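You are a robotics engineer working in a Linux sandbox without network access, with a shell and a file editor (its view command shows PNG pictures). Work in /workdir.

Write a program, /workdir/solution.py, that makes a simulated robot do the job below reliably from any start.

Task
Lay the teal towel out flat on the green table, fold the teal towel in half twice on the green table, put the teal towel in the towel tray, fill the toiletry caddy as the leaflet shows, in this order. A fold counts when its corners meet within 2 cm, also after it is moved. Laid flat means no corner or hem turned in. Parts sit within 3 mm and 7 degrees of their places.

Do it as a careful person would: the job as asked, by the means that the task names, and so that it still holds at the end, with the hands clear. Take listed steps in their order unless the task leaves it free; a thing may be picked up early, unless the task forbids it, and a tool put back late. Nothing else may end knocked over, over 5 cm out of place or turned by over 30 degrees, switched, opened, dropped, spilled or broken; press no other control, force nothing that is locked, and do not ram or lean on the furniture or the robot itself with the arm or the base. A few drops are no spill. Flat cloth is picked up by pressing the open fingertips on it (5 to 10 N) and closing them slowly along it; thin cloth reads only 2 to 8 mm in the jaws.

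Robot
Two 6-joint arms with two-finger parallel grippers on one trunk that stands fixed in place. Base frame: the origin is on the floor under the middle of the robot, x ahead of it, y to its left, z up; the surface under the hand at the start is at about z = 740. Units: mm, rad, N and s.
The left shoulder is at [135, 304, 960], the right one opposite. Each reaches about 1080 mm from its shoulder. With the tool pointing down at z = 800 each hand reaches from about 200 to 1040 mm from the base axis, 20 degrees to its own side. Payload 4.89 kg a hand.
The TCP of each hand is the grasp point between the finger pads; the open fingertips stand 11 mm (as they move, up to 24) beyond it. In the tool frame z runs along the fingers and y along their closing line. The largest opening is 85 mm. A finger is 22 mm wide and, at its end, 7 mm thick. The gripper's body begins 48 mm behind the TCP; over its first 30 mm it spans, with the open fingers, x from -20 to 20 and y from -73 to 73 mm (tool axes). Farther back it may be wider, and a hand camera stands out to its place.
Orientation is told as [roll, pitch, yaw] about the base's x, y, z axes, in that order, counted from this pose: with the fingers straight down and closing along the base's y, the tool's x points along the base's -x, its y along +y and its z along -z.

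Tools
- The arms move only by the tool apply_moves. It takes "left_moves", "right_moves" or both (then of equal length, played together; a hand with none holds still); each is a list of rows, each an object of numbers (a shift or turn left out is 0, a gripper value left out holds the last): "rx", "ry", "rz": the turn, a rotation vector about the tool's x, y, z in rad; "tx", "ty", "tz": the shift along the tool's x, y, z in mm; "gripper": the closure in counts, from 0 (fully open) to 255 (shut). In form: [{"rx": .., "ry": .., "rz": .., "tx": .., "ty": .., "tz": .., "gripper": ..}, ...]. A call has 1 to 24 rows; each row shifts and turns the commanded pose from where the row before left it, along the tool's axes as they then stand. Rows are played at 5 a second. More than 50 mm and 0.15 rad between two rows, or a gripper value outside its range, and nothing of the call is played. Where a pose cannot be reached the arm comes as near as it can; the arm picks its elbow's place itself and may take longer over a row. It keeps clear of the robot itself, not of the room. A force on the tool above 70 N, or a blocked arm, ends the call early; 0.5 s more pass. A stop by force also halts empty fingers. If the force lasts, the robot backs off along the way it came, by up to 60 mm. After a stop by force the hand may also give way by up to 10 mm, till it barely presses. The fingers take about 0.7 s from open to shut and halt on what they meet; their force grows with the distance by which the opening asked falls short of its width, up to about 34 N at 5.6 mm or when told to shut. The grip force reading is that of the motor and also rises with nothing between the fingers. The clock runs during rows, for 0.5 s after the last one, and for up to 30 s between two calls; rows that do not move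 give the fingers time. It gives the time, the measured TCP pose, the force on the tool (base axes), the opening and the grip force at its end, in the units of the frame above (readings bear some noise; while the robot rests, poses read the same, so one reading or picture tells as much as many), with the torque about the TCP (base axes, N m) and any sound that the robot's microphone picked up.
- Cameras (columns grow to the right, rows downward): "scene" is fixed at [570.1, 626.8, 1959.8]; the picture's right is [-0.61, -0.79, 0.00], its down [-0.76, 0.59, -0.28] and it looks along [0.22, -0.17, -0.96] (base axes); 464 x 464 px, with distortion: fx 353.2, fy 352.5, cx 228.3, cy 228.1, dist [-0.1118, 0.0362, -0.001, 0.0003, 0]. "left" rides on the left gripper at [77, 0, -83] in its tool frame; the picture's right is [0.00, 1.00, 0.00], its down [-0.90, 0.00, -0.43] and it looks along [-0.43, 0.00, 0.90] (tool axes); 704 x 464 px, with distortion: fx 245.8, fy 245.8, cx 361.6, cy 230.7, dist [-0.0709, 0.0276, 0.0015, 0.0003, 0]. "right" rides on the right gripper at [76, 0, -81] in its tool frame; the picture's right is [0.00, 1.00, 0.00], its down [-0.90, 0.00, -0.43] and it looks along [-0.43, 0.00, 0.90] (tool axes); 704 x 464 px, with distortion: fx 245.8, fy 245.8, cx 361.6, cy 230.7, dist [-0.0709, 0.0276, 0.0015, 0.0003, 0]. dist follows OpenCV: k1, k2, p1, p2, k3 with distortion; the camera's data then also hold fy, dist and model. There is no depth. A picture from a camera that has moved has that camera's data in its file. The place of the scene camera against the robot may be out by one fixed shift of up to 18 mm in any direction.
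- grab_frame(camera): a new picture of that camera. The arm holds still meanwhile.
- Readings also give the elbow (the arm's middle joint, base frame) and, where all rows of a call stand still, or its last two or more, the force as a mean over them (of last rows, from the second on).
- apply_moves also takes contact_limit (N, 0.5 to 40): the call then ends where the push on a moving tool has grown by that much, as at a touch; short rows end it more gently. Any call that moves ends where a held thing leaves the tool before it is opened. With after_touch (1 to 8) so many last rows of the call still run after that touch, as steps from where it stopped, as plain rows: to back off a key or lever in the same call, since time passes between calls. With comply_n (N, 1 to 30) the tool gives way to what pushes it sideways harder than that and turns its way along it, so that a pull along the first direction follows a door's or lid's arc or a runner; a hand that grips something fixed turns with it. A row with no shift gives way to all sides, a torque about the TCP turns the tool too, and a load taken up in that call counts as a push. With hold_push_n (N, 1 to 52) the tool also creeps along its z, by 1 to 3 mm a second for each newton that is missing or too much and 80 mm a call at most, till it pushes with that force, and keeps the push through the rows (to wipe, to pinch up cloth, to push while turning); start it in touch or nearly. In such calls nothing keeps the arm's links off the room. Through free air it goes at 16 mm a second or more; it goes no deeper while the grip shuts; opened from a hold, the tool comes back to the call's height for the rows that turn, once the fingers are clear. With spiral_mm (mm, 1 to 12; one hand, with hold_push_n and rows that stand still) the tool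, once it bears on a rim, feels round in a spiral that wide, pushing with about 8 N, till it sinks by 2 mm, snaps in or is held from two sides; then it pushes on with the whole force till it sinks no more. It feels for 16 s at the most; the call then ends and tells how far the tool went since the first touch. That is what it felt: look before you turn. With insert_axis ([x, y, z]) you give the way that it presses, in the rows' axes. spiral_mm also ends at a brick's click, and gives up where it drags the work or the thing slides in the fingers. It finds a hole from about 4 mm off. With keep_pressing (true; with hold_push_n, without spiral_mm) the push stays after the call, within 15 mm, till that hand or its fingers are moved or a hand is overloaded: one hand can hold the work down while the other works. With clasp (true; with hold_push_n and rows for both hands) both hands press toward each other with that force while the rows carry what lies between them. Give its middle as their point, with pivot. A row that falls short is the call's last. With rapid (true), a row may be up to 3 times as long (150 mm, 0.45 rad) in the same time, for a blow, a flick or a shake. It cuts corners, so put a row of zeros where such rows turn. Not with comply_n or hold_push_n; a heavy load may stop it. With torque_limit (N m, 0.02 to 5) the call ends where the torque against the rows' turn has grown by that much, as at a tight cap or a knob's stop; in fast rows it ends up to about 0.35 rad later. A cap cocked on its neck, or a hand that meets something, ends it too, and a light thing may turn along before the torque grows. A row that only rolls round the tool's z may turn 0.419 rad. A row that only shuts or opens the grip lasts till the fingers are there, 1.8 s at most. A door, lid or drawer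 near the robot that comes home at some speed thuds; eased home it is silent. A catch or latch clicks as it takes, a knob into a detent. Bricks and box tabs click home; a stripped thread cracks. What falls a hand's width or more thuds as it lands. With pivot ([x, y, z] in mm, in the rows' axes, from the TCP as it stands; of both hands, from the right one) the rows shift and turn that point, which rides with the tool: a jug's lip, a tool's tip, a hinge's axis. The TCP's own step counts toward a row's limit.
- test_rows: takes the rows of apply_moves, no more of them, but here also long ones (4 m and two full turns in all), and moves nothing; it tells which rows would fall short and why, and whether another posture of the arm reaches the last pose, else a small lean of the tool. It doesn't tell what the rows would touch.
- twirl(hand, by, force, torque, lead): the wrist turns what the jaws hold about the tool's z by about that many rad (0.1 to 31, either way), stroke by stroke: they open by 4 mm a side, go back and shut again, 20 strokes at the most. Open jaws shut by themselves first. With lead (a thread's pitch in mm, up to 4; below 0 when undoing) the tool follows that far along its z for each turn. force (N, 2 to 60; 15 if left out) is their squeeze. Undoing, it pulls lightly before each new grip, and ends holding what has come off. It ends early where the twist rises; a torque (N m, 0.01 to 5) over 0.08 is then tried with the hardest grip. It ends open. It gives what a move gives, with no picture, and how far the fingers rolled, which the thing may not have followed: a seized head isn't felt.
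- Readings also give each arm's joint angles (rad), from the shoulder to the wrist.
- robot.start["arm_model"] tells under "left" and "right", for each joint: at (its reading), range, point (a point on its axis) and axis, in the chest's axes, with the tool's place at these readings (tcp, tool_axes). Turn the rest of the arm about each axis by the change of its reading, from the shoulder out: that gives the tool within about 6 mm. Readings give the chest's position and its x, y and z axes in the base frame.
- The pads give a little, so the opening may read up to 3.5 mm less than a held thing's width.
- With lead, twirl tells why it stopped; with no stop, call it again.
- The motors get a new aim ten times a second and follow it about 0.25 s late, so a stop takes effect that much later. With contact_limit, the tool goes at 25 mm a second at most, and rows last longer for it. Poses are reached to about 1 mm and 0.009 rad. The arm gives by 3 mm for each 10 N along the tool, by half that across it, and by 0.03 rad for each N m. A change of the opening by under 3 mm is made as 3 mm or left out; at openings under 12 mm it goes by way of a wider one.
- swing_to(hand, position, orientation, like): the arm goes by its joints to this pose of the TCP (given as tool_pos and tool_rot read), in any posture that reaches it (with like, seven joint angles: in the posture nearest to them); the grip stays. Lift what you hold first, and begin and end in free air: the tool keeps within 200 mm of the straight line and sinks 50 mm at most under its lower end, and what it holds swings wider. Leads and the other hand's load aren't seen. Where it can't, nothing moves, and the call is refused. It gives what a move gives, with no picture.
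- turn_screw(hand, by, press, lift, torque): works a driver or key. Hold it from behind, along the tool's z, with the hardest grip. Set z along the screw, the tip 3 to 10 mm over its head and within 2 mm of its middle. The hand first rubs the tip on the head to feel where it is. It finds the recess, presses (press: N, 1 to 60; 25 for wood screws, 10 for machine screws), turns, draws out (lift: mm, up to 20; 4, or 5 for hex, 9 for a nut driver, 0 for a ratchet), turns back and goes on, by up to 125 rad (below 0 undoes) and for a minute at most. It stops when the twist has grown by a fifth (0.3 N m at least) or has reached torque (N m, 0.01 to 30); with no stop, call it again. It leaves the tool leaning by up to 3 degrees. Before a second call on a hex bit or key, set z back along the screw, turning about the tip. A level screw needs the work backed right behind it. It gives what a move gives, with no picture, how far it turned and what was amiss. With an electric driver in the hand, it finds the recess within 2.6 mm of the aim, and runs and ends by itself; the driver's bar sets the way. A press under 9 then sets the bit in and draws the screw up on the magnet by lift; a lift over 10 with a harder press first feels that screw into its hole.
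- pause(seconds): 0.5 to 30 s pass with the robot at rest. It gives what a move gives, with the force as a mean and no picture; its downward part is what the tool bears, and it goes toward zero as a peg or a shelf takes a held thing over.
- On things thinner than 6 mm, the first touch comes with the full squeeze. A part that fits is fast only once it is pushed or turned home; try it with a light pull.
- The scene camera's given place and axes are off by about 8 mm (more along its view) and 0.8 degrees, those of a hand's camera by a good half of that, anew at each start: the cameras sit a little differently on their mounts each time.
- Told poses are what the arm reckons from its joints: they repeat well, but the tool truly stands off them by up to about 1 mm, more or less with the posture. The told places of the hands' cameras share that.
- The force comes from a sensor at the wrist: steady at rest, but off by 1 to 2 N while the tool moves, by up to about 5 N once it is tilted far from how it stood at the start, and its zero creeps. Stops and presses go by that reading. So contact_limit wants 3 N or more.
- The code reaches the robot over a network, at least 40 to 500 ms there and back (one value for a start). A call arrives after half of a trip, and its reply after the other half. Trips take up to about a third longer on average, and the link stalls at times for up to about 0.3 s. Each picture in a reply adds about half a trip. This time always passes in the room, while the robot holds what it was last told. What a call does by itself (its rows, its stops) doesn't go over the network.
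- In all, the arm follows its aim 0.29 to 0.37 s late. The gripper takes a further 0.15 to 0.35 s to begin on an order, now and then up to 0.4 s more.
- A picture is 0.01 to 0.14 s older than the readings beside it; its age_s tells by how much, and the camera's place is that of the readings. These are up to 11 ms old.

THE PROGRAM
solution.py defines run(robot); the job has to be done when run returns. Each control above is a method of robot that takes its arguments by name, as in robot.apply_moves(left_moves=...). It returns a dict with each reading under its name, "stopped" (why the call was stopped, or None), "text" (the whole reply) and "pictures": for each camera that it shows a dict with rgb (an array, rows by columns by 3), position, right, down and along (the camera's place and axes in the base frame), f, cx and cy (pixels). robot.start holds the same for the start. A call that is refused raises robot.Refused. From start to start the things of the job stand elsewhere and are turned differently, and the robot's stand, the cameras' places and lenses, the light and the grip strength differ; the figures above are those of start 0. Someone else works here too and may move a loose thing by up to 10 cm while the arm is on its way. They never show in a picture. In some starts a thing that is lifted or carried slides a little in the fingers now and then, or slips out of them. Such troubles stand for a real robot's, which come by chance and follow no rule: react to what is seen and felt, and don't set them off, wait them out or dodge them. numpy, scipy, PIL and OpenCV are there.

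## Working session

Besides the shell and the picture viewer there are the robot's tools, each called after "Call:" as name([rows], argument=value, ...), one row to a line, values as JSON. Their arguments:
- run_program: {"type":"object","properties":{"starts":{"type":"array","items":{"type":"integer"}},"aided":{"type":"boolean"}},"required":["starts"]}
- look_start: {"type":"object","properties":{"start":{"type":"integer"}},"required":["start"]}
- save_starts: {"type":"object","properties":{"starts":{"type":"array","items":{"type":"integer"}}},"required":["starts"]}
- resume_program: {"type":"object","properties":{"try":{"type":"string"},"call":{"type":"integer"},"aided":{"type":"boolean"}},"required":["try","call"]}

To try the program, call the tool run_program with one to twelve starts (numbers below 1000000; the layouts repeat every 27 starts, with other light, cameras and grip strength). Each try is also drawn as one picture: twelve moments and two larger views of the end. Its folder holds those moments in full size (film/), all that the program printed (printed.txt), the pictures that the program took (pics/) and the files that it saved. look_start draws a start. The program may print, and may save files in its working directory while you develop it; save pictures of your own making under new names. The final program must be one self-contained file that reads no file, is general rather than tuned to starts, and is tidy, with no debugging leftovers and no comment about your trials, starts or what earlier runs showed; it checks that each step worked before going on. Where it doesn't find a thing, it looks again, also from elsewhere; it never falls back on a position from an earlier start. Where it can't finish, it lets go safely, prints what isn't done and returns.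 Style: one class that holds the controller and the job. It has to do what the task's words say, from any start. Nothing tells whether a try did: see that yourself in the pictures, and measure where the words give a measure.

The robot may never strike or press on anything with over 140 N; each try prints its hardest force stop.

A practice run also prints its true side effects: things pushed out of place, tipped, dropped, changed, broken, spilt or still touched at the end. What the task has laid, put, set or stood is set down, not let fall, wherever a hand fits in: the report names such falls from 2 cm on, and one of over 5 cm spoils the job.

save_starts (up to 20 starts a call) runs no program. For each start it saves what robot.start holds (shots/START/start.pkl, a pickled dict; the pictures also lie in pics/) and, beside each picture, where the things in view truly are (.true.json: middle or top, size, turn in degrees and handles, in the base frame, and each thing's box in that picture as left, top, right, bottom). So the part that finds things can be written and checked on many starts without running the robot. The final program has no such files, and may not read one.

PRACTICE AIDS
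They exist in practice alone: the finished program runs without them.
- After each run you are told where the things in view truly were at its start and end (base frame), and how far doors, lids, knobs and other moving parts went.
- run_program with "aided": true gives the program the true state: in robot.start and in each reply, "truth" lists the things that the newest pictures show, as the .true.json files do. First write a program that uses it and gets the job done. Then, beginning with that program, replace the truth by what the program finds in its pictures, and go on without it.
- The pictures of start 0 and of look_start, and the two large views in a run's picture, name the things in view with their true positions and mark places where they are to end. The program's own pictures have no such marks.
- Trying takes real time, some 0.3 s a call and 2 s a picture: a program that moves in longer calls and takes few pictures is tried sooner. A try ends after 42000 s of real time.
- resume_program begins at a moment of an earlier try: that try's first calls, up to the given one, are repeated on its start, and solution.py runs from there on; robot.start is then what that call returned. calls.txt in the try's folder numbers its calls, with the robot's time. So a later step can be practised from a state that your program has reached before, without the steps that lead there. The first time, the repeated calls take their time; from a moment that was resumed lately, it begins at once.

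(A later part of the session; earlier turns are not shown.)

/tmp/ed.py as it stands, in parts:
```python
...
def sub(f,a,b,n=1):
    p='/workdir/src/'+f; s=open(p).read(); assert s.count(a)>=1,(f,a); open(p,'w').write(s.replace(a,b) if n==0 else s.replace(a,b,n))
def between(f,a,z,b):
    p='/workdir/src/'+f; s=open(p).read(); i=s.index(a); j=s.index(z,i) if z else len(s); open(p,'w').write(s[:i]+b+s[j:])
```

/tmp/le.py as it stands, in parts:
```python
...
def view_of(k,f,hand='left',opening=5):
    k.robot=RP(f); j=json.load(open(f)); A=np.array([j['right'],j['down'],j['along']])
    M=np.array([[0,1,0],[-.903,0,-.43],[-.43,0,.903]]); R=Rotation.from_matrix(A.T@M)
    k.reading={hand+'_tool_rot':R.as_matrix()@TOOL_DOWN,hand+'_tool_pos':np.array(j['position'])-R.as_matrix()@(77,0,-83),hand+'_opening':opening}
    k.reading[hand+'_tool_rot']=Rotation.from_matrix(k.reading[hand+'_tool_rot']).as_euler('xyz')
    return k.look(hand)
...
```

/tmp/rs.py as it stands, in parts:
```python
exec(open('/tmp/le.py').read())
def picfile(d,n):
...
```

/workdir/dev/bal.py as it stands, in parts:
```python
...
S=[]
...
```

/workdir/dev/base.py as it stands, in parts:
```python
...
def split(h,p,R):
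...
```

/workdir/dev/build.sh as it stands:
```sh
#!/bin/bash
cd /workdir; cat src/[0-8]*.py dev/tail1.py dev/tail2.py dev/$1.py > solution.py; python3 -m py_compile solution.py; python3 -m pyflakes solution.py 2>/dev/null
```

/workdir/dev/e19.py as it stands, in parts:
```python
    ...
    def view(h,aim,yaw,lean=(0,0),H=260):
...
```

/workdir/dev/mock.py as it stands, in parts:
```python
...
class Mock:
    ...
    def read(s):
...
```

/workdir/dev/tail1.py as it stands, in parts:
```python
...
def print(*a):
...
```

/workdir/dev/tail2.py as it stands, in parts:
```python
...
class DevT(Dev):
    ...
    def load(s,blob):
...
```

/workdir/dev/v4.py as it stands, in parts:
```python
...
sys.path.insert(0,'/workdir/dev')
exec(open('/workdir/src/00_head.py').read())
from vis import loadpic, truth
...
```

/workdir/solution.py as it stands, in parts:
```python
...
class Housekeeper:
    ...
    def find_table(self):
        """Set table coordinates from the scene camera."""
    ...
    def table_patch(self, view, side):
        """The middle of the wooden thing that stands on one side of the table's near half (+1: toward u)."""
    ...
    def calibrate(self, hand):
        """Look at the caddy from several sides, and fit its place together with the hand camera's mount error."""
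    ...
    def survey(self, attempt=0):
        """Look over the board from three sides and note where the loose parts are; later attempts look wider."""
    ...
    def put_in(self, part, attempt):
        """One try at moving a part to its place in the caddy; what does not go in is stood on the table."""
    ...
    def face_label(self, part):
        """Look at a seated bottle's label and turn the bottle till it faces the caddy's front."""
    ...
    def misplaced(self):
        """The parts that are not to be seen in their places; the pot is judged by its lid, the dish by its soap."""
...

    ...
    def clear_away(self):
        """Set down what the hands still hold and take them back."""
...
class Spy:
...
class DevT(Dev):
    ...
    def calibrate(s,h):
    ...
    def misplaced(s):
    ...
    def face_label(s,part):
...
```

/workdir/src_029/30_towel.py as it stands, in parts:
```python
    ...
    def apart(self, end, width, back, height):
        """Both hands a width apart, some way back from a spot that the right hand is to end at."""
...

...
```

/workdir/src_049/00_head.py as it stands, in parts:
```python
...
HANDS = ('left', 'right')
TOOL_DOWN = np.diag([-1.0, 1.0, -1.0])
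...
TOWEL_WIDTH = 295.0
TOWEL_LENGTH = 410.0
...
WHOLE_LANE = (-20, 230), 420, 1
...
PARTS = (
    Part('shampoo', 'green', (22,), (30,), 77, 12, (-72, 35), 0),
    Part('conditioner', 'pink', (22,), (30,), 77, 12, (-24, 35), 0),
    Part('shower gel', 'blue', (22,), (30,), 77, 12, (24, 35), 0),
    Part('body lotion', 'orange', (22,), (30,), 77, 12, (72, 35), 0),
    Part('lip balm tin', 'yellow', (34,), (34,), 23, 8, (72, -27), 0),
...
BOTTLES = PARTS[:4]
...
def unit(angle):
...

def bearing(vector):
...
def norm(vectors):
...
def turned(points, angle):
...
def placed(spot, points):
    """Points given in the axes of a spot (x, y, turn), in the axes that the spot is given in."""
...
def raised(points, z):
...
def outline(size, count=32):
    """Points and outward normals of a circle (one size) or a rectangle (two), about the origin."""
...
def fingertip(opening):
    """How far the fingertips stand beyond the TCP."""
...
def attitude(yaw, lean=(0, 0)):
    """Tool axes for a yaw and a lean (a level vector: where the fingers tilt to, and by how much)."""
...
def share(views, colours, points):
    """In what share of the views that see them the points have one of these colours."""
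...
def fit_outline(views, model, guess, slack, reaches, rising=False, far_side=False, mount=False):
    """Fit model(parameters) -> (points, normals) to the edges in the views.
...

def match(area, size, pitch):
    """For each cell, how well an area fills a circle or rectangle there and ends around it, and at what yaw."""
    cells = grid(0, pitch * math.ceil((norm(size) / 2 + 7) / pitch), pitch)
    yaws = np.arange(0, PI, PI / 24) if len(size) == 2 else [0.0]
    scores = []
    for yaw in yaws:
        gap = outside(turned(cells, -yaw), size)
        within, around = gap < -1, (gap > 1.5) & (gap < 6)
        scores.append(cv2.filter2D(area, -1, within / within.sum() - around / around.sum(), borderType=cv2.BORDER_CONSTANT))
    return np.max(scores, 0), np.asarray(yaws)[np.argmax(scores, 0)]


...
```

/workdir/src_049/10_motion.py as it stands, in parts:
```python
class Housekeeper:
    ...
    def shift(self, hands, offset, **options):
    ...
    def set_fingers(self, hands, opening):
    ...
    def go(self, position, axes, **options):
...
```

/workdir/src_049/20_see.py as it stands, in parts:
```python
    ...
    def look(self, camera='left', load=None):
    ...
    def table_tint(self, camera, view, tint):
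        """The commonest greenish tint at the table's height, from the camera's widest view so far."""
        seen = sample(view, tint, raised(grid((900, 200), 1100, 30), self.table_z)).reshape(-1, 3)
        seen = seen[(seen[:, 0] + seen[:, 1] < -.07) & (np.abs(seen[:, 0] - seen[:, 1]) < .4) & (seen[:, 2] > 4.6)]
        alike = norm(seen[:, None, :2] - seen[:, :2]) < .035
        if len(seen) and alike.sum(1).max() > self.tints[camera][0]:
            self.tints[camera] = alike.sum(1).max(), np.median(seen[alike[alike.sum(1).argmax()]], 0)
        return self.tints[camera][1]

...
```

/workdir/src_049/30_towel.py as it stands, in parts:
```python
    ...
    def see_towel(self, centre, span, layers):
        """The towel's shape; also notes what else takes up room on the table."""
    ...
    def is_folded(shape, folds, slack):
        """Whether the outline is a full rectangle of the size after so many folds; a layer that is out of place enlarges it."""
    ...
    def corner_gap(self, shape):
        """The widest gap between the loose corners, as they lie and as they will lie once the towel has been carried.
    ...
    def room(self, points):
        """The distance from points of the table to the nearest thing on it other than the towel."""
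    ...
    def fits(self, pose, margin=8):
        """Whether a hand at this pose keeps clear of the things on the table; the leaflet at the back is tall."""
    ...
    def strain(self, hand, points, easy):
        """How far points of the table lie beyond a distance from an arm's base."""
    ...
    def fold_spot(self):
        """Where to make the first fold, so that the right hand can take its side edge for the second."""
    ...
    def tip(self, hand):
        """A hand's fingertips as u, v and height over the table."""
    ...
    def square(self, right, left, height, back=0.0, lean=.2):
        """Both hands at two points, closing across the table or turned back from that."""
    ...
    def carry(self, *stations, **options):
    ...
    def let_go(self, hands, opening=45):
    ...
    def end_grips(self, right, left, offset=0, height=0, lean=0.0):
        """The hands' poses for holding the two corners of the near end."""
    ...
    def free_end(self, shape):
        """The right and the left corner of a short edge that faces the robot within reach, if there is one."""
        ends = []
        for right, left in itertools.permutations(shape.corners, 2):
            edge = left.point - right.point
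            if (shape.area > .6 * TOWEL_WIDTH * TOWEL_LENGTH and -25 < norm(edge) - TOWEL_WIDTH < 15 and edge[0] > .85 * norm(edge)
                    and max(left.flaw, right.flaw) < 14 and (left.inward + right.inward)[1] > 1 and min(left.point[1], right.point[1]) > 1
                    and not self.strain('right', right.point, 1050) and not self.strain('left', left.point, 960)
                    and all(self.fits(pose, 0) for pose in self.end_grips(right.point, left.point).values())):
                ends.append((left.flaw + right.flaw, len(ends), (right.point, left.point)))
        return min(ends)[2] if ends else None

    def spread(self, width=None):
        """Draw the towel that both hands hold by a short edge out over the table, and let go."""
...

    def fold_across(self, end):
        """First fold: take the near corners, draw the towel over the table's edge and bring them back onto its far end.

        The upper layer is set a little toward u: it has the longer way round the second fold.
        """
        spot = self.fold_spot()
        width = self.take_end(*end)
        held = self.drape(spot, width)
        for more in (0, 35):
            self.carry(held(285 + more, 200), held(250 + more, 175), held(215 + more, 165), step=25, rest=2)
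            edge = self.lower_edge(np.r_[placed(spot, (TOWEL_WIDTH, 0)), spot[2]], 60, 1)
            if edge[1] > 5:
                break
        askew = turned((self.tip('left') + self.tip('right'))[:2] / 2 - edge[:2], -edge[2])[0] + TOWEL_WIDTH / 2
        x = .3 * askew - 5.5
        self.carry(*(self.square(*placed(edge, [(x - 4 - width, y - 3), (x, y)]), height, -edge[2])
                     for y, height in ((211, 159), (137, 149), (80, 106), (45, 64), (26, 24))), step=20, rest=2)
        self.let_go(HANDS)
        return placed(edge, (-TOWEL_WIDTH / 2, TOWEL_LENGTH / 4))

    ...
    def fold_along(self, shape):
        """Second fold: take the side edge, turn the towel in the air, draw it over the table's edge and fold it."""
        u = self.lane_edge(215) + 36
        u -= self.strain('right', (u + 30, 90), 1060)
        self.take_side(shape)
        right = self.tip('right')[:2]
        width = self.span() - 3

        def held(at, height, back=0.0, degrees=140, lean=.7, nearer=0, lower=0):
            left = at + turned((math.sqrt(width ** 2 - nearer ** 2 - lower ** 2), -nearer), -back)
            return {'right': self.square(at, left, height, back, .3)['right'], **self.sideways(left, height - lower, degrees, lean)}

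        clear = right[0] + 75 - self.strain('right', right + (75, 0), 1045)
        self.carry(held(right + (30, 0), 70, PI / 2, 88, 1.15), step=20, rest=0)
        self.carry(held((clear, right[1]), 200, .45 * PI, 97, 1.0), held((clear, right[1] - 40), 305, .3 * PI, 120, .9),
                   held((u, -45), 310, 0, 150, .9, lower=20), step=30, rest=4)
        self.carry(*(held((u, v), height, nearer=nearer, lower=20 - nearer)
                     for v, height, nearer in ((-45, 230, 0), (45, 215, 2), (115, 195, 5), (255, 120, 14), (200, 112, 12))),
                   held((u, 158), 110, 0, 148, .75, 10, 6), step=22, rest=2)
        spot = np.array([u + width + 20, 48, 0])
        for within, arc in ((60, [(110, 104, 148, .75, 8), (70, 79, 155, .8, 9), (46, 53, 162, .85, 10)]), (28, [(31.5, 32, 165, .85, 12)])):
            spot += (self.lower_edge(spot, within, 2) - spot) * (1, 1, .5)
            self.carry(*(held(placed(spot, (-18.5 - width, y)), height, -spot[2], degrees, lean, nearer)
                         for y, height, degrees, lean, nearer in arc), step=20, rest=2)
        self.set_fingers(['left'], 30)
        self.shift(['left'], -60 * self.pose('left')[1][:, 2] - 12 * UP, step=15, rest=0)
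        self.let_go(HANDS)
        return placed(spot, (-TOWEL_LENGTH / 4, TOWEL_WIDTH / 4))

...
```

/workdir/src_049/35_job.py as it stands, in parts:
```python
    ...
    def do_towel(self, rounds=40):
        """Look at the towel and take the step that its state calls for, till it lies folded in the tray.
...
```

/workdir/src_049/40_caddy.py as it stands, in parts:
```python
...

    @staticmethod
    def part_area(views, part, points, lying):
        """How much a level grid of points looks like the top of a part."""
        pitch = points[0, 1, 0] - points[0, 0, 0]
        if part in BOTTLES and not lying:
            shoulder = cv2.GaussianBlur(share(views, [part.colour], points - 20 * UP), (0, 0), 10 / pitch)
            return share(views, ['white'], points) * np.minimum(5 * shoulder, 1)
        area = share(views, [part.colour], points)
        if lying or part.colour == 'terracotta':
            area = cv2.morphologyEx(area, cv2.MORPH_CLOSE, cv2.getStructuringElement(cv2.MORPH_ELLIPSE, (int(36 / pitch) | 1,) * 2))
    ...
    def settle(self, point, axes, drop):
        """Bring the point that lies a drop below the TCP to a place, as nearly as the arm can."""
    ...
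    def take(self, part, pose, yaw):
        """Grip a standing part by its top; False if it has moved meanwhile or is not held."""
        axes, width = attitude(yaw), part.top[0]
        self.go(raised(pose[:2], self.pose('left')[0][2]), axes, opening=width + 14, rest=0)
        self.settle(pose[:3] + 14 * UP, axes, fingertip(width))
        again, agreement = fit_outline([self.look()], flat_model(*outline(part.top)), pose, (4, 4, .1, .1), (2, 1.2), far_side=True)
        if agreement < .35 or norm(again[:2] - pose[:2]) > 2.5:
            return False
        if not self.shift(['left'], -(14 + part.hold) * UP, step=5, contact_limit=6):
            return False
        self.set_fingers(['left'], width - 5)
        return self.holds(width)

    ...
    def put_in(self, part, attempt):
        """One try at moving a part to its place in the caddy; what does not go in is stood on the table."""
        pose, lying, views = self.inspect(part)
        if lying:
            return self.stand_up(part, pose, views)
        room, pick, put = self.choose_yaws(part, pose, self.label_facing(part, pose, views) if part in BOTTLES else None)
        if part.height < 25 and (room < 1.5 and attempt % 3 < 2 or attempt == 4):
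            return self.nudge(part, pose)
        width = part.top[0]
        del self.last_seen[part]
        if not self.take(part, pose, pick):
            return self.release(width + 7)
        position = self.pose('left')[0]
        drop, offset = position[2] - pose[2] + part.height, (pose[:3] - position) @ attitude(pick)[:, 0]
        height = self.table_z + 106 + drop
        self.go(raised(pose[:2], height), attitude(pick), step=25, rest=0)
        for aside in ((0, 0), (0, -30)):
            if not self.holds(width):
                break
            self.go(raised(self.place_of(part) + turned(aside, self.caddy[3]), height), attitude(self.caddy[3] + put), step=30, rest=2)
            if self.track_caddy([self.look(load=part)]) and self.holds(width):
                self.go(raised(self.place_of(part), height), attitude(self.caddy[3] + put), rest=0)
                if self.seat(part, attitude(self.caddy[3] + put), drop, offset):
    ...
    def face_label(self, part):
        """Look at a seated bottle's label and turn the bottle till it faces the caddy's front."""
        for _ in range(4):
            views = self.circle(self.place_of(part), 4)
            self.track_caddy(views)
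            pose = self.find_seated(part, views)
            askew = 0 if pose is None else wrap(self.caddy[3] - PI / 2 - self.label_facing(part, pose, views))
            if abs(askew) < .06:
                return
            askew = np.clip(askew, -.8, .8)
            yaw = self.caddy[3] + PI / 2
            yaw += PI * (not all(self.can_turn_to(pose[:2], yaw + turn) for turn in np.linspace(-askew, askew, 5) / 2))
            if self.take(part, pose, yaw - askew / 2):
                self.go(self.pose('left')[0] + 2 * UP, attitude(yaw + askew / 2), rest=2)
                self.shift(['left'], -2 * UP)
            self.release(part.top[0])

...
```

```bash
cd /workdir; cat > /tmp/tin.py <<'E'
exec(open('/tmp/rs.py').read())
d='/workdir/runs/049_start50'; k=K('049_start50')
for n,pose in ((772,np.array([390.7,243.9,762.7,0])),(867,np.array([403.7,233.3,762.7,0]))):
    fs=picfile(d,n)[-3:]; V=[view_of(k,f,opening=85) for f in fs]
    part=PARTS[4]
    for r in (6,10,14):
        ring,normals=outline(np.add(part.top,2*r))
        b=share(V,['board'],raised(pose[:2]+ring,k.table_z+9)[None])[0]; t=share(V,['table'],raised(pose[:2]+ring,k.table_z)[None])[0]
        print(r,b.mean(),t.mean(),math.degrees(bearing((b-t)@normals)),math.degrees(k.heading))
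    pts_,nr=outline(part.top)
    def model(x):
        R=Rotation.from_rotvec([x[3],x[4],0]); return R.apply(raised(pts_,0))+x[:3],R.apply(raised(nr,0))
    for reaches in ((3,2,1.5,1),(5,3,2,1.2)):
        print(fit_outline(V,model,np.r_[pose[:3],0,0],(4,4,4,.3,.3),reaches,far_side=True))
    if n==772: cv2.imwrite('/tmp/a.png',np.vstack([v['rgb'][...,::-1] for v in V[:2]]))
E
python3 /tmp/tin.py
```

```text
6 0.28782145182291663 0.26298014322916663 66.58293536217067 45.20140370659886
10 0.36920166015625 0.44761149088541663 50.4236587165759 45.20140370659886
14 0.3629557291666667 0.6026509602864583 40.45654651291291 45.20140370659886
(array([389.3 , 242.55, 766.62,   0.3 ,  -0.28]), np.float64(1.0))
(array([389.31, 242.57, 766.6 ,   0.3 ,  -0.28]), np.float64(1.0))
6 0.31519571940104163 0.24741617838541663 64.20967587166854 45.20140370659886
10 0.4105326334635417 0.4983418782552083 47.22389072658498 45.20140370659886
14 0.40625 0.578521728515625 46.406154977781725 45.20140370659886
(array([401.8 , 231.29, 767.  ,   0.41,  -0.38]), np.float64(1.0))
(array([401.8 , 231.31, 766.98,   0.41,  -0.38]), np.float64(1.0))
```

View /tmp/a.png

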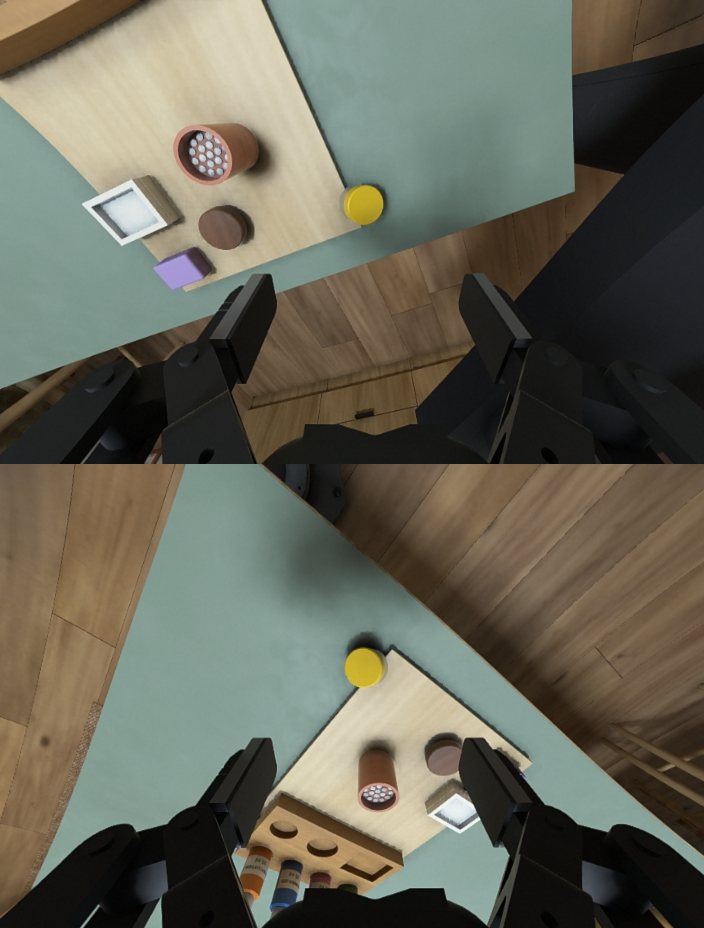

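```bash
cd /workdir; cat > /tmp/e1.py <<'E'
exec(open('/tmp/ed.py').read())
sub('20_see.py','''from the camera's widest view so far."""''','''from the camera's widest view downward so far."""''')
sub('20_see.py',"if len(seen) and alike.sum(1).max() > self.tints[camera][0]:","if view['axes'][2, 2] < -.5 and alike.sum(1).max(initial=0) > self.tints[camera][0]:")
sub('00_head.py','''def match(area, size, pitch):''','''def top_model(part):
    """Model of a part's top with the parameters x, y, z, yaw and the lean of a tool that points straight at it."""
    points, normals = (raised(column, 0) for column in outline(part.top))

    def model(x):
        turn = attitude(x[3], x[4:]) @ TOOL_DOWN
        return points @ turn.T + x[:3], normals @ turn.T

    return model


def match(area, size, pitch):''')
sub('40_caddy.py','''    @staticmethod
    def label_facing(''','''    @staticmethod
    def with_lean(part, pose, views):
        """A standing part's pose together with its lean; it may stand half on the board."""
        upright = np.r_[pose, 0, 0]
        fitted, agreement = fit_outline(views, top_model(part), upright, (4, 4, 4, .1, .4, .4), (3, 2, 1.5, 1), far_side=True)
        return fitted if part not in BOTTLES and agreement > .7 and norm(fitted[4:]) > .2 else upright

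    @staticmethod
    def label_facing(''')
between('40_caddy.py','''        axes, width = attitude(yaw), part.top[0]''','''        self.set_fingers(['left'], width - 5)''','''        axes, width = attitude(yaw, pose[4:]), part.top[0]
        self.go(raised(pose[:2], self.pose('left')[0][2]), axes, opening=width + 14, rest=0)
        self.settle(pose[:3] - 14 * axes[:, 2], axes, fingertip(width))
        again, agreement = fit_outline([self.look()], top_model(part), pose, (4, 4, .1, .1, .001, .001), (2, 1.2), far_side=True)
        if agreement < .35 or norm(again[:2] - pose[:2]) > 2.5:
            return False
        if not self.shift(['left'], (14 + part.hold) * axes[:, 2], step=5, contact_limit=6):
            return False
''')
sub('40_caddy.py','''        width = part.top[0]
        del self.last_seen[part]
''','''        pose, width = self.with_lean(part, pose, views), part.top[0]
        del self.last_seen[part]
''')
sub('40_caddy.py','''        position = self.pose('left')[0]
        drop, offset = position[2] - pose[2] + part.height, (pose[:3] - position) @ attitude(pick)[:, 0]
''','''        offset, _, drop = (pose[:3] - self.pose('left')[0]) @ attitude(pick, pose[4:]) + (0, 0, part.height)
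''')
sub('40_caddy.py',"if self.take(part, pose, yaw - askew / 2):","if self.take(part, np.r_[pose, 0, 0], yaw - askew / 2):")
E
python3 /tmp/e1.py
cat > /tmp/tin2.py <<'E'
exec(open('/tmp/rs.py').read())
import collections
R=collections.defaultdict(list)
for d in sorted(glob.glob('/workdir/runs/049_*')):
    k=K(d.split('/')[-1])
    for l in open(d+'/log.txt'):
        m=re.match(r'#(\d+) t\d+ inspect ([a-z ]+) \[(.*?)\] (lying)?',l)
        if not m or m[4]: continue
        part=[p for p in PARTS if p.name==m[2]][0]; pose=np.array(list(map(float,m[3].split())))
        if part in BOTTLES: continue
        V=[view_of(k,f,opening=85) for f in picfile(d,int(m[1]))[-3:]]
        f,a=fit_outline(V,top_model(part),np.r_[pose,0,0],(4,4,4,.1,.4,.4),(3,2,1.5,1),far_side=True)
        R[part.name].append('%.2f/%.1f/%+.0f'%(norm(f[4:]),a,f[2]-pose[2]))
for n,v in R.items(): print(n,*v)
E
python3 /tmp/tin2.py
```

```text
lip balm tin 0.24/0.9/-1 0.08/0.9/-0 0.06/1.0/-1 0.06/1.0/-1 0.23/0.9/-1 0.01/1.0/-1 0.41/1.0/+4 0.42/1.0/+4 0.43/1.0/+4 0.44/1.0/+4 0.42/1.0/+4 0.56/1.0/+4 0.54/1.0/+4 0.56/1.0/+4
cotton bud pot 0.01/1.0/-0 0.02/1.0/+0 0.18/0.7/+1 0.20/0.8/-1
soap dish 0.03/1.0/+1 0.02/1.0/-0 0.02/1.0/+1 0.03/1.0/+0
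pot lid 0.04/1.0/-1 0.10/0.9/-1 0.03/1.0/-1 0.13/1.0/-1
soap 0.04/1.0/+1 0.09/1.0/+1 0.08/1.0/+2 0.07/1.0/+1
```

```bash
cd /workdir; cat > /tmp/e2.py <<'E'
exec(open('/tmp/ed.py').read())
sub('40_caddy.py',"return fitted if part not in BOTTLES and agreement > .7 and norm(fitted[4:]) > .2 else upright",
"leans = part not in BOTTLES and agreement > .7 and norm(fitted[4:]) > .15 and abs(fitted[2] - pose[2]) > 2.5\n        return fitted if leans else upright")
E
python3 /tmp/e2.py; cat /tmp/le4.py; python3 dev/f1.py 049; python3 dev/bal.py 049
```

```text
exec(open('/tmp/le.py').read())
rows=[]
for d in folds(['045','048','049']):
    low=d['low']; A=bearing(low[1]-low[0]); rel=lambda P,B: turned((P-B)[:,:2],-A)
    fin=rel(d['fin'],d['finlow']); look=rel(d['tips'],low); tips=rel(d['endtips'],low); end=rel(d['end'],d['endtips'])
    far=distance('right',d['k'].world(low[0,:2]))>960
    rows.append(dict(ang=math.degrees(A)-d['spot'][2],lead=d['lead'],h=look[:,0].mean(),lenR=look[0,1],lenL=look[1,1],far=far*1.,tRu=tips[0,0],tLu=tips[1,0],tsk=tips[0,1]-tips[1,1],
        zR=d['end'][0,2]-d['endtips'][0,2],zL=d['end'][1,2]-d['endtips'][1,2],eR=end[0,0],eL=end[1,0],Ru=fin[0,0]-tips[0,0],Rv=fin[0,1]-tips[0,1],Lu=fin[1,0]-tips[1,0],Lv=fin[1,1]-tips[1,1],RuL=fin[0,0]-tips[1,0]))
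D={k:np.array([r[k] for r in rows]) for k in rows[0]}; pickle.dump(D,open('/tmp/f1.pkl','wb'))
def reg(y,xs):
    X=np.array([D[x] for x in xs]+[np.ones(len(rows))]).T
    b=np.linalg.lstsq(X,D[y],rcond=None)[0]; H=X@np.linalg.pinv(X); r=(D[y]-X@b)/(1-np.diag(H)); return r.std(),b
print(len(rows),{k:'%.1f/%.1f'%(v.mean(),v.std()) for k,v in D.items()})
for y in ('Lu','RuL','Lv','Rv'):
    print(y)
    for F in ('ang lead h lenR lenL far tRu tLu tsk'.split(),'ang lead h lenR lenL far tRu tLu tsk zR zL eR eL'.split()):
      for n in (1,2,3):
        r=min(((*reg(y,c),c) for c in itertools.combinations(F,n)),key=lambda r:r[0]); print('   %.2f'%r[0],r[2],r[1])
049_28 l 0 o3.2 pre -18  -8 lift  -8 end  -8   1  0 fin -16 -22 res  4   1 || l 0 o4.9 pre  15 -10 lift  12 end  12  -1 -3 fin   8 -21 res -0   6
049_30 l 0 o4.9 pre -17 -10 lift -14 end -13   3  1 fin -13 -25 res  6  -4 || l 0 o4.9 pre  16 -10 lift  16 end  16  -3 -3 fin  11 -27 res  4  -2
049_30 l 0 o6.3 pre -14 -10 lift  -6 end  -7   2 17 fin  -5 -23 res  8  -0 || l 0 o6.3 pre  15 -11 lift  12 end  13  -1 -6 fin  14 -23 res  4   2
049_33 l 0 o3.2 pre -16 -10 lift  -7 end  -7   0 -6 fin -11 -28 res  8  -5 || l 0 o5.6 pre  13 -12 lift  13 end  12  -1 -4 fin   9 -28 res  1  -4
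049_33 l 0 o3.2 pre -17  -8 lift  -9 end -10   1  1 fin -12 -13 res 10   8 || l 0 o1.9 pre  14 -12 lift  14 end  15   1 -4 fin  11  -7 res  6  16
049_35 l31 o7.2 pre -18  -9 lift  -7 end  -5   1  6 fin  -7 -30 res  9  -5 || l 0 o6.1 pre  17 -12 lift  17 end  17  -1 -2 fin  14 -26 res  4  -1
049_35 l43 o4.7 pre -16 -11 lift  -8 end  -7   1 -4 fin  -9 -29 res  1  -0 || l 0 o6.1 pre  17 -10 lift  17 end  16  -1 -2 fin   8 -30 res -0  -4
049_35 l26 o4.0 pre -13  -7 lift  -2 end  -2   0  9 fin  -2 -25 res 15  -2 || l 0 o5.0 pre  16 -13 lift  17 end  16  -1 -4 fin  15 -24 res  8   1
049_39 l 0 o3.6 pre -16  -6 lift -11 end -10   2  7 fin  -4 -30 res 13  -9 || l 0 o6.5 pre  16 -12 lift  15 end  16  -1 -3 fin  14 -24 res  6  -1
049_39 l 0 o6.5 pre -17 -11 lift -13 end -12   2 -5 fin  -9 -25 res 13  -3 || l 0 o6.0 pre  17 -11 lift  16 end  16  -3 -2 fin  13 -24 res  8   1
049_39 l 0 o6.7 pre -15  -9 lift  -9 end  -8   1 -4 fin  -8 -22 res  8   1 || l 0 o6.5 pre  14  -9 lift   8 end   7   1 11 fin   6 -19 res -1   6
049_40 l35 o4.0 pre -17  -9 lift  -9 end -10   3 -4 fin  -3 -27 res 11  -4 || l 0 o4.0 pre  17  -9 lift  14 end  15  -1 -3 fin  14 -27 res  4  -3
049_40 l24 o3.2 pre -16  -5 lift  -5 end  -4   1 -4 fin  -8 -19 res  7   3 || l 0 o4.8 pre  14 -12 lift  13 end  12   0 -8 fin   8 -19 res -1   6
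049_40 l26 o3.6 pre -17 -10 lift  -6 end  -6   1 -5 fin -11 -30 res  5  -5 || l 0 o5.2 pre  17 -12 lift  16 end  16  -1 -3 fin   6 -27 res -0  -1
049_42 l 0 o5.5 pre -13 -13 lift -10 end  -8   0 -4 fin  -6 -28 res 11   0 || l 0 o5.5 pre  18 -11 lift  19 end  18  -1 -1 fin  17 -23 res  8   4
049_45 l37 o5.6 pre -21 -10 lift -11 end -11   3 -7 fin  -2 -27 res 14  -4 || l 0 o5.6 pre  14 -10 lift  14 end  15   0 -3 fin  14 -22 res  8   1
049_45 l28 o3.6 pre -18  -8 lift  -8 end  -7   2 -5 fin  -1 -28 res 16  -6 || l 0 o2.3 pre  15 -11 lift  14 end  13  -1 -4 fin   9 -16 res  4   7
049_46 l28 o3.5 pre -18 -10 lift  -3 end  -2   0  9 fin  -5 -31 res  8  -6 || l 0 o4.3 pre  17 -12 lift  17 end  16   0 -1 fin   9 -31 res  3  -7
049_46 l35 o3.9 pre -17 -12 lift  -8 end  -9   2 -3 fin  -5 -31 res  8  -6 || l 0 o4.3 pre  17 -11 lift  18 end  18  -2 -1 fin  13 -29 res  4  -4
049_46 l35 o5.9 pre -16 -11 lift  -9 end  -7   1 -4 fin  -9 -25 res  5   1 || l 0 o3.9 pre  18 -11 lift  17 end  17  -1 -3 fin   9 -26 res -0  -0
049_47 l 0 o3.7 pre -16 -10 lift -11 end -11   1 10 fin  -3 -24 res 17  -1 || l 0 o4.0 pre  16 -13 lift  16 end  16  -1 -1 fin  15 -24 res  8   1
049_47 l 0 o4.0 pre -16 -10 lift  -3 end  -4  -1 -3 fin  -6 -30 res 15  -9 || l 0 o5.6 pre  15 -12 lift  16 end  17  -1 -3 fin  16 -23 res  9   1
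049_50 l35 o5.2 pre -15  -9 lift  -8 end  -8   2 -4 fin   1 -28 res 14  -3 || l 0 o5.2 pre  16 -11 lift  15 end  15  -1 -3 fin  15 -23 res  8   4
049_50 l33 o5.2 pre -17 -11 lift -11 end -10   3 -3 fin -13 -25 res  4  -2 || l 0 o5.6 pre  18  -9 lift  19 end  19  -2 -4 fin   9 -27 res  1  -2
049_50 l30 o2.4 pre -16 -10 lift -10 end  -9   4  9 fin  -8 -23 res  3  -1 || l 0 o3.6 pre  15 -12 lift  14 end  15  -1 -4 fin  10 -24 res -0   1
049_53 l30 o5.4 pre -13  -8 lift  -5 end  -5   1  6 fin  -9 -32 res 16 -10 || l 0 o5.4 pre  18 -12 lift  18 end  19   0  0 fin  16 -27 res  9  -2
049_53 l24 o2.4 pre -13  -7 lift  -9 end  -7   3 11 fin  -5 -16 res 10   6 || l 0 o2.7 pre  14 -11 lift  12 end  15  -1 -3 fin  13 -10 res  6  13
[ 18.5   4.5 -16.1  -9.3  -8.1  -7.7   1.5   0.8  -7.  -25.8   9.6  -2.4   0.    4.9  15.9 -11.1  15.1  15.3  -0.9  -2.5  11.7 -23.4   4.1   1.4]
[15.8  1.3  1.8  1.8  2.9  2.8  1.2  6.6  4.   4.5  4.4  4.2  0.   1.2  1.4  1.1  2.5  2.5  0.9  3.1  3.2  5.4  3.4  5.1]
23 rel L2 mean [ 0.4  7.9  0.   0.  -0.7 -2.9  0.2  7. ] sd [5.4 4.2 0.  0.  4.8 3.3 4.4 4.6]
0.44 (-2, -1, -3) 18.0
0.44 (-2, -2, -2) 18.0
0.44 (-3, -1, -2) 17.8
0.43 (-3, 0, -3) 17.8
0.43 (-3, -2, -2) 18.1
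0.43 (-4, -1, -2) 18.0
0.43 (-3, -1, -3) 18.1
0.43 (-2, 0, -4) 18.0
0.33 (0, 0, 0) 18.4
```

```bash
cd /workdir; python3 /tmp/le4.py; python3 - <<'E'
import pickle,numpy as np
D=pickle.load(open('/tmp/f1.pkl','rb'))
o=np.argsort(D['lenL'])
for i in o: print(' '.join('%s %5.1f'%(k,D[k][i]) for k in ('lenL','lenR','ang','h','far','Lv','Rv','Lu','Ru')))
E
```

```text
56 {'ang': '1.3/1.5', 'lead': '-3.2/10.9', 'h': '0.0/6.3', 'lenR': '206.3/12.4', 'lenL': '203.3/14.4', 'far': '0.5/0.5', 'tRu': '14.8/3.1', 'tLu': '-9.7/3.0', 'tsk': '-1.7/3.7', 'zR': '1.3/6.4', 'zL': '-1.7/4.6', 'eR': '-8.0/3.3', 'eL': '14.7/2.6', 'Ru': '-8.6/4.4', 'Rv': '-23.2/5.4', 'Lu': '10.4/3.7', 'Lv': '-24.2/4.6', 'RuL': '15.9/4.1'}
Lu
   3.32 ('lead',) [ 0.16 10.93]
   3.07 ('ang', 'h') [-1.04 -0.24 11.74]
   2.77 ('ang', 'h', 'tRu') [-1.05 -0.29  0.45  5.04]
   3.32 ('lead',) [ 0.16 10.93]
   3.07 ('ang', 'h') [-1.04 -0.24 11.74]
   2.77 ('ang', 'h', 'tRu') [-1.05 -0.29  0.45  5.04]
RuL
   3.99 ('ang',) [-0.97 17.13]
   3.80 ('h', 'tRu') [-0.24  0.5   8.51]
   3.58 ('ang', 'h', 'tRu') [-0.93 -0.23  0.5   9.67]
   3.99 ('ang',) [-0.97 17.13]
   3.80 ('h', 'tRu') [-0.24  0.5   8.51]
   3.58 ('ang', 'h', 'tRu') [-0.93 -0.23  0.5   9.67]
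Lv
   3.65 ('lenL',) [  0.21 -67.14]
   3.32 ('ang', 'lenL') [  1.09   0.21 -68.44]
   3.14 ('ang', 'lenL', 'far') [  1.15   0.22  -2.51 -69.98]
   3.65 ('lenL',) [  0.21 -67.14]
   3.32 ('ang', 'lenL') [  1.09   0.21 -68.44]
   3.14 ('ang', 'lenL', 'far') [  1.15   0.22  -2.51 -69.98]
Rv
   4.71 ('lenR',) [  0.23 -71.25]
   4.36 ('lenR', 'far') [  0.24  -3.83 -69.98]
   4.20 ('lenR', 'far', 'tLu') [  0.23  -3.33  -0.43 -72.87]
   4.71 ('lenR',) [  0.23 -71.25]
   4.36 ('lenR', 'far') [  0.24  -3.83 -69.98]
   4.20 ('lenR', 'far', 'tLu') [  0.23  -3.33  -0.43 -72.87]
lenL 183.7 lenR 191.3 ang   2.7 h   4.9 far   0.0 Lv -21.2 Rv -24.2 Lu   3.0 Ru -17.2
lenL 184.2 lenR 183.9 ang   0.6 h   0.3 far   0.0 Lv -29.1 Rv -28.9 Lu   9.7 Ru -11.3
lenL 184.2 lenR 186.8 ang   0.6 h   0.4 far   0.0 Lv -23.2 Rv -29.9 Lu  15.8 Ru  -6.3
lenL 185.0 lenR 179.1 ang  -0.2 h   2.9 far   0.0 Lv -33.0 Rv -25.0 Lu  10.1 Ru  -4.9
lenL 186.2 lenR 183.8 ang   1.0 h   1.1 far   0.0 Lv -26.2 Rv -26.8 Lu  11.6 Ru  -9.5
lenL 189.8 lenR 208.9 ang   1.7 h  -9.5 far   0.0 Lv -24.4 Rv -22.7 Lu  13.3 Ru  -8.7
lenL 190.4 lenR 200.3 ang   4.6 h   3.7 far   0.0 Lv -19.4 Rv -21.3 Lu   4.5 Ru  -9.7
lenL 194.1 lenR 209.6 ang   3.3 h  -0.3 far   0.0 Lv -22.7 Rv -21.7 Lu  11.7 Ru  -6.3
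lenL 194.5 lenR 200.7 ang   1.9 h   1.1 far   1.0 Lv -31.3 Rv -30.8 Lu   8.0 Ru  -6.0
lenL 195.1 lenR 205.0 ang   0.2 h  -3.8 far   1.0 Lv -26.0 Rv -30.0 Lu  13.9 Ru  -7.1
lenL 195.1 lenR 197.9 ang   0.4 h   0.3 far   1.0 Lv -27.1 Rv -27.0 Lu  13.8 Ru  -3.2
lenL 195.2 lenR 222.5 ang   3.7 h -14.6 far   0.0 Lv -23.9 Rv -14.8 Lu  12.5 Ru  -4.0
lenL 195.3 lenR 203.9 ang   0.8 h  -4.8 far   1.0 Lv -27.1 Rv -28.9 Lu  10.6 Ru  -6.4
lenL 196.0 lenR 194.1 ang  -0.2 h   3.3 far   0.0 Lv -27.0 Rv -25.0 Lu  11.1 Ru -12.9
lenL 196.1 lenR 197.9 ang   0.4 h  -2.2 far   1.0 Lv -30.0 Rv -21.9 Lu   4.8 Ru -15.1
lenL 196.3 lenR 219.0 ang   2.5 h  -9.5 far   0.0 Lv -24.6 Rv -18.5 Lu  12.9 Ru -11.8
lenL 196.9 lenR 196.1 ang  -0.6 h  -1.5 far   0.0 Lv -23.9 Rv  -7.0 Lu  13.2 Ru  -2.9
lenL 197.3 lenR 199.8 ang   1.0 h   0.8 far   1.0 Lv -30.1 Rv -23.8 Lu   6.5 Ru -14.4
lenL 198.0 lenR 192.0 ang   0.0 h   0.0 far   0.0 Lv -24.0 Rv -25.0 Lu  13.0 Ru  -8.0
lenL 198.0 lenR 199.0 ang   0.0 h  -1.5 far   0.0 Lv -23.0 Rv -28.0 Lu  17.0 Ru  -6.0
lenL 198.1 lenR 203.9 ang   0.6 h   1.0 far   1.0 Lv -27.1 Rv -29.9 Lu   5.7 Ru -11.3
lenL 198.5 lenR 207.2 ang   4.8 h   4.6 far   0.0 Lv -18.4 Rv -20.7 Lu   4.5 Ru -15.8
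lenL 198.6 lenR 198.4 ang  -1.6 h  -2.4 far   0.0 Lv -28.6 Rv -30.2 Lu  15.8 Ru  -6.2
lenL 198.8 lenR 199.1 ang  -0.6 h  -2.0 far   0.0 Lv -23.9 Rv -30.0 Lu  14.2 Ru  -3.7
lenL 199.0 lenR 223.2 ang   3.9 h  -9.8 far   0.0 Lv -24.7 Rv -18.3 Lu   9.4 Ru -11.3
lenL 199.5 lenR 221.0 ang   1.0 h -13.0 far   1.0 Lv -23.2 Rv -22.9 Lu   9.6 Ru  -8.4
lenL 199.5 lenR 203.6 ang   1.9 h   2.3 far   1.0 Lv -21.5 Rv -26.9 Lu  13.3 Ru  -2.9
lenL 199.7 lenR 200.5 ang   2.5 h   2.8 far   1.0 Lv -21.4 Rv -19.8 Lu   9.1 Ru  -3.9
lenL 200.1 lenR 202.0 ang   0.2 h  -2.3 far   0.0 Lv -27.0 Rv -24.0 Lu  12.9 Ru  -9.1
lenL 200.3 lenR 204.8 ang   1.4 h   0.3 far   1.0 Lv -30.2 Rv -28.8 Lu   7.3 Ru  -9.7
lenL 200.7 lenR 202.6 ang   1.7 h  -1.4 far   1.0 Lv -27.5 Rv -30.7 Lu  16.2 Ru  -8.9
lenL 201.2 lenR 207.9 ang   0.6 h  -1.4 far   1.0 Lv -30.1 Rv -26.9 Lu   5.7 Ru -12.3
lenL 201.8 lenR 200.7 ang   2.7 h   0.0 far   1.0 Lv -22.4 Rv -24.9 Lu   8.9 Ru  -2.2
lenL 201.8 lenR 199.3 ang  -1.0 h   1.6 far   0.0 Lv -27.8 Rv -12.1 Lu  10.5 Ru  -6.8
lenL 201.9 lenR 203.0 ang  -0.2 h  -3.7 far   1.0 Lv -25.9 Rv -27.0 Lu  16.1 Ru  -0.9
lenL 202.0 lenR 218.0 ang   0.0 h  -9.0 far   0.0 Lv -25.0 Rv -18.0 Lu  15.0 Ru  -6.0
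lenL 202.2 lenR 213.9 ang   0.6 h  -6.9 far   0.0 Lv -27.1 Rv -18.9 Lu  13.7 Ru  -9.2
lenL 202.5 lenR 203.6 ang   1.7 h   2.1 far   1.0 Lv -28.2 Rv -21.6 Lu   7.2 Ru -14.7
lenL 202.9 lenR 204.1 ang  -0.4 h   0.6 far   0.0 Lv -23.9 Rv -24.0 Lu  15.2 Ru  -2.8
lenL 203.0 lenR 208.5 ang   3.3 h   0.8 far   1.0 Lv -19.4 Rv -18.5 Lu   6.9 Ru  -9.1
lenL 203.0 lenR 205.0 ang   0.2 h   0.7 far   1.0 Lv -29.0 Rv -31.0 Lu  12.9 Ru  -5.1
lenL 203.2 lenR 205.9 ang   0.8 h  -2.3 far   1.0 Lv -26.1 Rv -25.9 Lu   8.7 Ru  -8.3
lenL 204.3 lenR 204.7 ang   1.4 h   1.8 far   1.0 Lv -23.3 Rv -28.0 Lu  14.5 Ru   0.3
lenL 205.0 lenR 200.0 ang   0.2 h  -0.3 far   1.0 Lv -27.0 Rv -25.0 Lu   8.9 Ru -13.1
lenL 206.4 lenR 206.8 ang   1.3 h  -1.6 far   1.0 Lv -24.3 Rv -24.9 Lu  14.4 Ru  -2.6
lenL 206.7 lenR 210.8 ang   2.9 h   2.0 far   0.0 Lv -20.7 Rv -22.6 Lu   7.8 Ru -15.1
lenL 207.4 lenR 211.5 ang   1.3 h   3.1 far   1.0 Lv -28.4 Rv -24.9 Lu   3.7 Ru -14.1
lenL 209.3 lenR 241.4 ang   3.5 h -15.4 far   0.0 Lv -21.7 Rv -14.6 Lu  11.7 Ru  -7.9
lenL 216.4 lenR 207.7 ang   2.7 h  14.5 far   1.0 Lv -24.4 Rv -21.2 Lu   7.9 Ru -18.0
lenL 229.4 lenR 210.5 ang   2.5 h  15.2 far   1.0 Lv -17.6 Rv -27.9 Lu   7.7 Ru  -3.1
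lenL 230.7 lenR 221.8 ang   3.4 h  11.3 far   1.0 Lv -17.1 Rv -17.8 Lu   8.0 Ru -11.2
lenL 231.2 lenR 212.0 ang   2.5 h  13.6 far   1.0 Lv -19.2 Rv -19.4 Lu   5.2 Ru -13.9
lenL 236.0 lenR 231.9 ang   0.4 h   6.6 far   1.0 Lv -10.1 Rv -16.0 Lu  12.9 Ru  -5.1
lenL 236.1 lenR 232.9 ang   0.4 h  -1.4 far   0.0 Lv -11.1 Rv -12.9 Lu  11.9 Ru  -9.1
lenL 243.0 lenR 213.2 ang  -0.4 h  13.0 far   0.0 Lv -20.0 Rv -16.1 Lu   5.1 Ru -14.9
lenL 253.2 lenR 238.8 ang   0.8 h   4.3 far   0.0 Lv -14.1 Rv -16.8 Lu   7.8 Ru -12.2
```

```bash
cd /workdir; cat > /tmp/e3.py <<'E'
exec(open('/tmp/ed.py').read())
between('30_towel.py','''        askew = turned((self.tip('left')''','''        self.let_go(HANDS)
        return placed(edge''','''        grips = self.allowances(edge, spot) - [(width, 0), (0, 0)]
        self.carry(*(self.square(*placed(edge, grips + (0, y)), height, -edge[2])
                     for y, height in ((211, 159), (137, 149), (80, 106), (45, 64), (26, 24))), step=20, rest=2)
''')
between('30_towel.py','''    def fold_across(self, end):''','''        spot = self.fold_spot()''','''    def allowances(self, edge, spot):
        """How far the right and the left hand aim off in the first fold, for cloth that hangs askew, twisted or long.

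        The upper layer is also set a little toward u: it has the longer way round the second fold.
        """
        right, left = (turned(self.tip(hand)[:2] - edge[:2], -edge[2]) for hand in ('right', 'left'))
        twist = np.clip(60 * (edge[2] - spot[2]), -3, 6)
        x = .15 * (right[0] + left[0] + TOWEL_WIDTH) + twist - 9
        y = 1.2 if self.strain('right', spot[:2], 960) else -2
        return np.array([(x - 4, y - .23 * (right[1] - 199)), (x, y - .23 * (left[1] - 209) - twist)])

    def fold_across(self, end):
        """First fold: take the near corners, draw the towel over the table's edge and bring them back onto its far end."""
''')
sub('30_towel.py','(31.5, 32, 165, .85, 12)','(29.5, 32, 165, .85, 12)')
sub('30_towel.py','(-18.5 - width, y)','(-20.5 - width, y)')
between('30_towel.py','''            edge = left.point - right.point
''','''        return min(ends)[2] if ends else None''','''            edge = left.point - right.point
            end = right.point + unit(bearing(edge)) * np.clip(14 - self.room(right.point), 0, 12), left.point
            if (shape.area > .6 * TOWEL_WIDTH * TOWEL_LENGTH and -25 < norm(edge) - TOWEL_WIDTH < 15 and edge[0] > .85 * norm(edge)
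                    and max(left.flaw, right.flaw) < 14 and (left.inward + right.inward)[1] > 1 and min(left.point[1], right.point[1]) > 1
                    and not self.strain('right', right.point, 1050) and not self.strain('left', left.point, 960)
                    and all(self.fits(pose, 0) for pose in self.end_grips(*end).values())):
                ends.append((left.flaw + right.flaw, len(ends), end))
''')
E
python3 /tmp/e3.py; grep -h "area 1.0\|area 0.9[6-9]" runs/04[589]_*/log.txt | awk '{print $6}' | sort -n | uniq -c | tr '\n' ' '
```

```text
      1 2       1 3       8 4       4 6       5 7       7 9      11 10       4 12       6 13       1 15       5 16       5 18       4 19       3 21       3 22       2 24       4 25       1 27       2 28       1 33       1 34       1 36       1 39 
```

```bash
cd /workdir; cat > /tmp/e4.py <<'E'
exec(open('/tmp/ed.py').read())
between('30_towel.py','''    def free_end(self, shape):''','''    def spread(self''','''    def free_end(self, shape):
        """The right and the left corner of a short edge that faces the robot within reach, if there is one.

        The right one is set in a little where the board leaves the hand no room.
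        """
        ends = []
        for (right, left), inset in itertools.product(itertools.permutations(shape.corners, 2), (0, 6, 12)):
            edge = left.point - right.point
            end = right.point + inset * unit(bearing(edge)), left.point
            if (shape.area > .6 * TOWEL_WIDTH * TOWEL_LENGTH and -25 < norm(edge) - TOWEL_WIDTH < 15 and edge[0] > .85 * norm(edge)
                    and max(left.flaw, right.flaw) < 14 and (left.inward + right.inward)[1] > 1 and min(left.point[1], right.point[1]) > 1
                    and not self.strain('right', right.point, 1050) and not self.strain('left', left.point, 960)
                    and all(self.fits(pose, 0) for pose in self.end_grips(*end).values())):
                ends.append((left.flaw + right.flaw + inset, len(ends), end))
        return min(ends)[2] if ends else None

''')
between('35_job.py','''    def do_towel(self''','''            if stowed and self.lies_in_tray''','''    def do_towel(self, rounds=60):
        """Look at the towel and take the step that its state calls for, till it lies folded in the tray.

        A poor fold is made anew; each time, the next one is judged a little less strictly.
        """
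        folds, lays, mishaps, slack = 0, 0, 0, 6.0
        for _ in range(rounds):
            shape = self.see_towel(*self.towel_view)
            self.towel_view = WHOLE_LANE
            stowed = folds == 2 and shape.line[:, 0].max() > 200
            if folds and not self.is_folded(shape, folds, slack + 10 * stowed):
                shape = self.see_towel(shape.line.mean(0), 330, 2 * folds + stowed)
                if not self.is_folded(shape, folds, slack + 10 * stowed):
                    print(f'Folding again: the outline after fold {folds} is not neat.')
                    folds, slack = 0, slack + 1
                    continue
            gap = self.corner_gap(shape) if folds == 2 and not stowed else 0
            if gap > 16 + slack / 4:
                print(f'Folding again: the corners lie {gap:.0f} mm apart.' if gap < math.inf else 'Folding again: a corner is hidden.')
                folds, slack = 0, slack + 1
''')
E
python3 /tmp/e4.py; bash dev/build.sh r7; python3 dev/mock.py 0 12 22 2>&1 | tail -30
```

```text
0 flat [-197.   46.    0.] fold [-191.   14.    0.]
   lane -197.0 -197.0 room 24.0 30.0
RESULT flat t194
RESULT fold2T False box(294,408) t194 max 281 (135,59,1) (175,-113,4) (-62,37,7)
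RESULT fold1 False box(294,408) t194 top-bottom [[-62.0, 37.0], [40.0, -172.0]]
RESULT gap seen inf true 281
RESULT lifted D138 max 281 (135,59,1) (175,-113,4) (-62,37,7)
RESULT fold2T True box(145,204) t412 max 281 (135,59,1) (175,-113,4) (-62,37,7)
   time 732
12 flat [-167.   28.    0.] fold [-158.   14.    0.]
   lane -197.0 -164.0 room 9.0 50.0
RESULT flat t195
RESULT fold2T False box(294,408) t195 max 281 (136,58,1) (176,-112,4) (-62,37,7)
RESULT fold1 False box(294,408) t195 top-bottom [[-62.0, 37.0], [40.0, -170.0]]
RESULT gap seen inf true 281
RESULT lifted D148 max 281 (136,58,1) (176,-112,4) (-62,37,7)
RESULT fold2T True box(145,204) t411 max 281 (136,58,1) (176,-112,4) (-62,37,7)
   time 731
22 flat [-170.    63.4   -6.9] fold [-188.   14.    0.]
   lane -197.0 -173.0 room 22.0 33.0
RESULT flat t195
RESULT fold2T False box(294,409) t195 max 281 (135,59,1) (175,-113,4) (-62,37,7)
RESULT fold1 False box(294,409) t195 top-bottom [[-62.0, 37.0], [40.0, -172.0]]
RESULT gap seen inf true 281
RESULT lifted D148 max 281 (135,59,1) (175,-113,4) (-62,37,7)
RESULT fold2T True box(145,204) t416 max 281 (135,59,1) (175,-113,4) (-62,37,7)
   time 736
```

```bash
cd /workdir; cat > dev/r8.py <<'E'
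def run(robot):
    k=DevT(Spy(robot)); k.robot.watch=False
    k.board = k.table_patch(k.find_table(), -1); k.calibrate('left'); k.survey()
    for part in (PARTS[0],PARTS[4]):
        for attempt in range(4):
            if part not in k.seated: k.put_in(part,attempt)
    real=k.label_facing; n=[0]
    def lf(*a):
        n[0]+=1; return real(*a)+.3*(n[0]==1)
    k.label_facing=lf; k.face_label(PARTS[0])
    k.misplaced(); k.clear_away()
E
bash dev/build.sh r8; python3 -m pyflakes solution.py
```

```text
python3.13: No module named pyflakes
```

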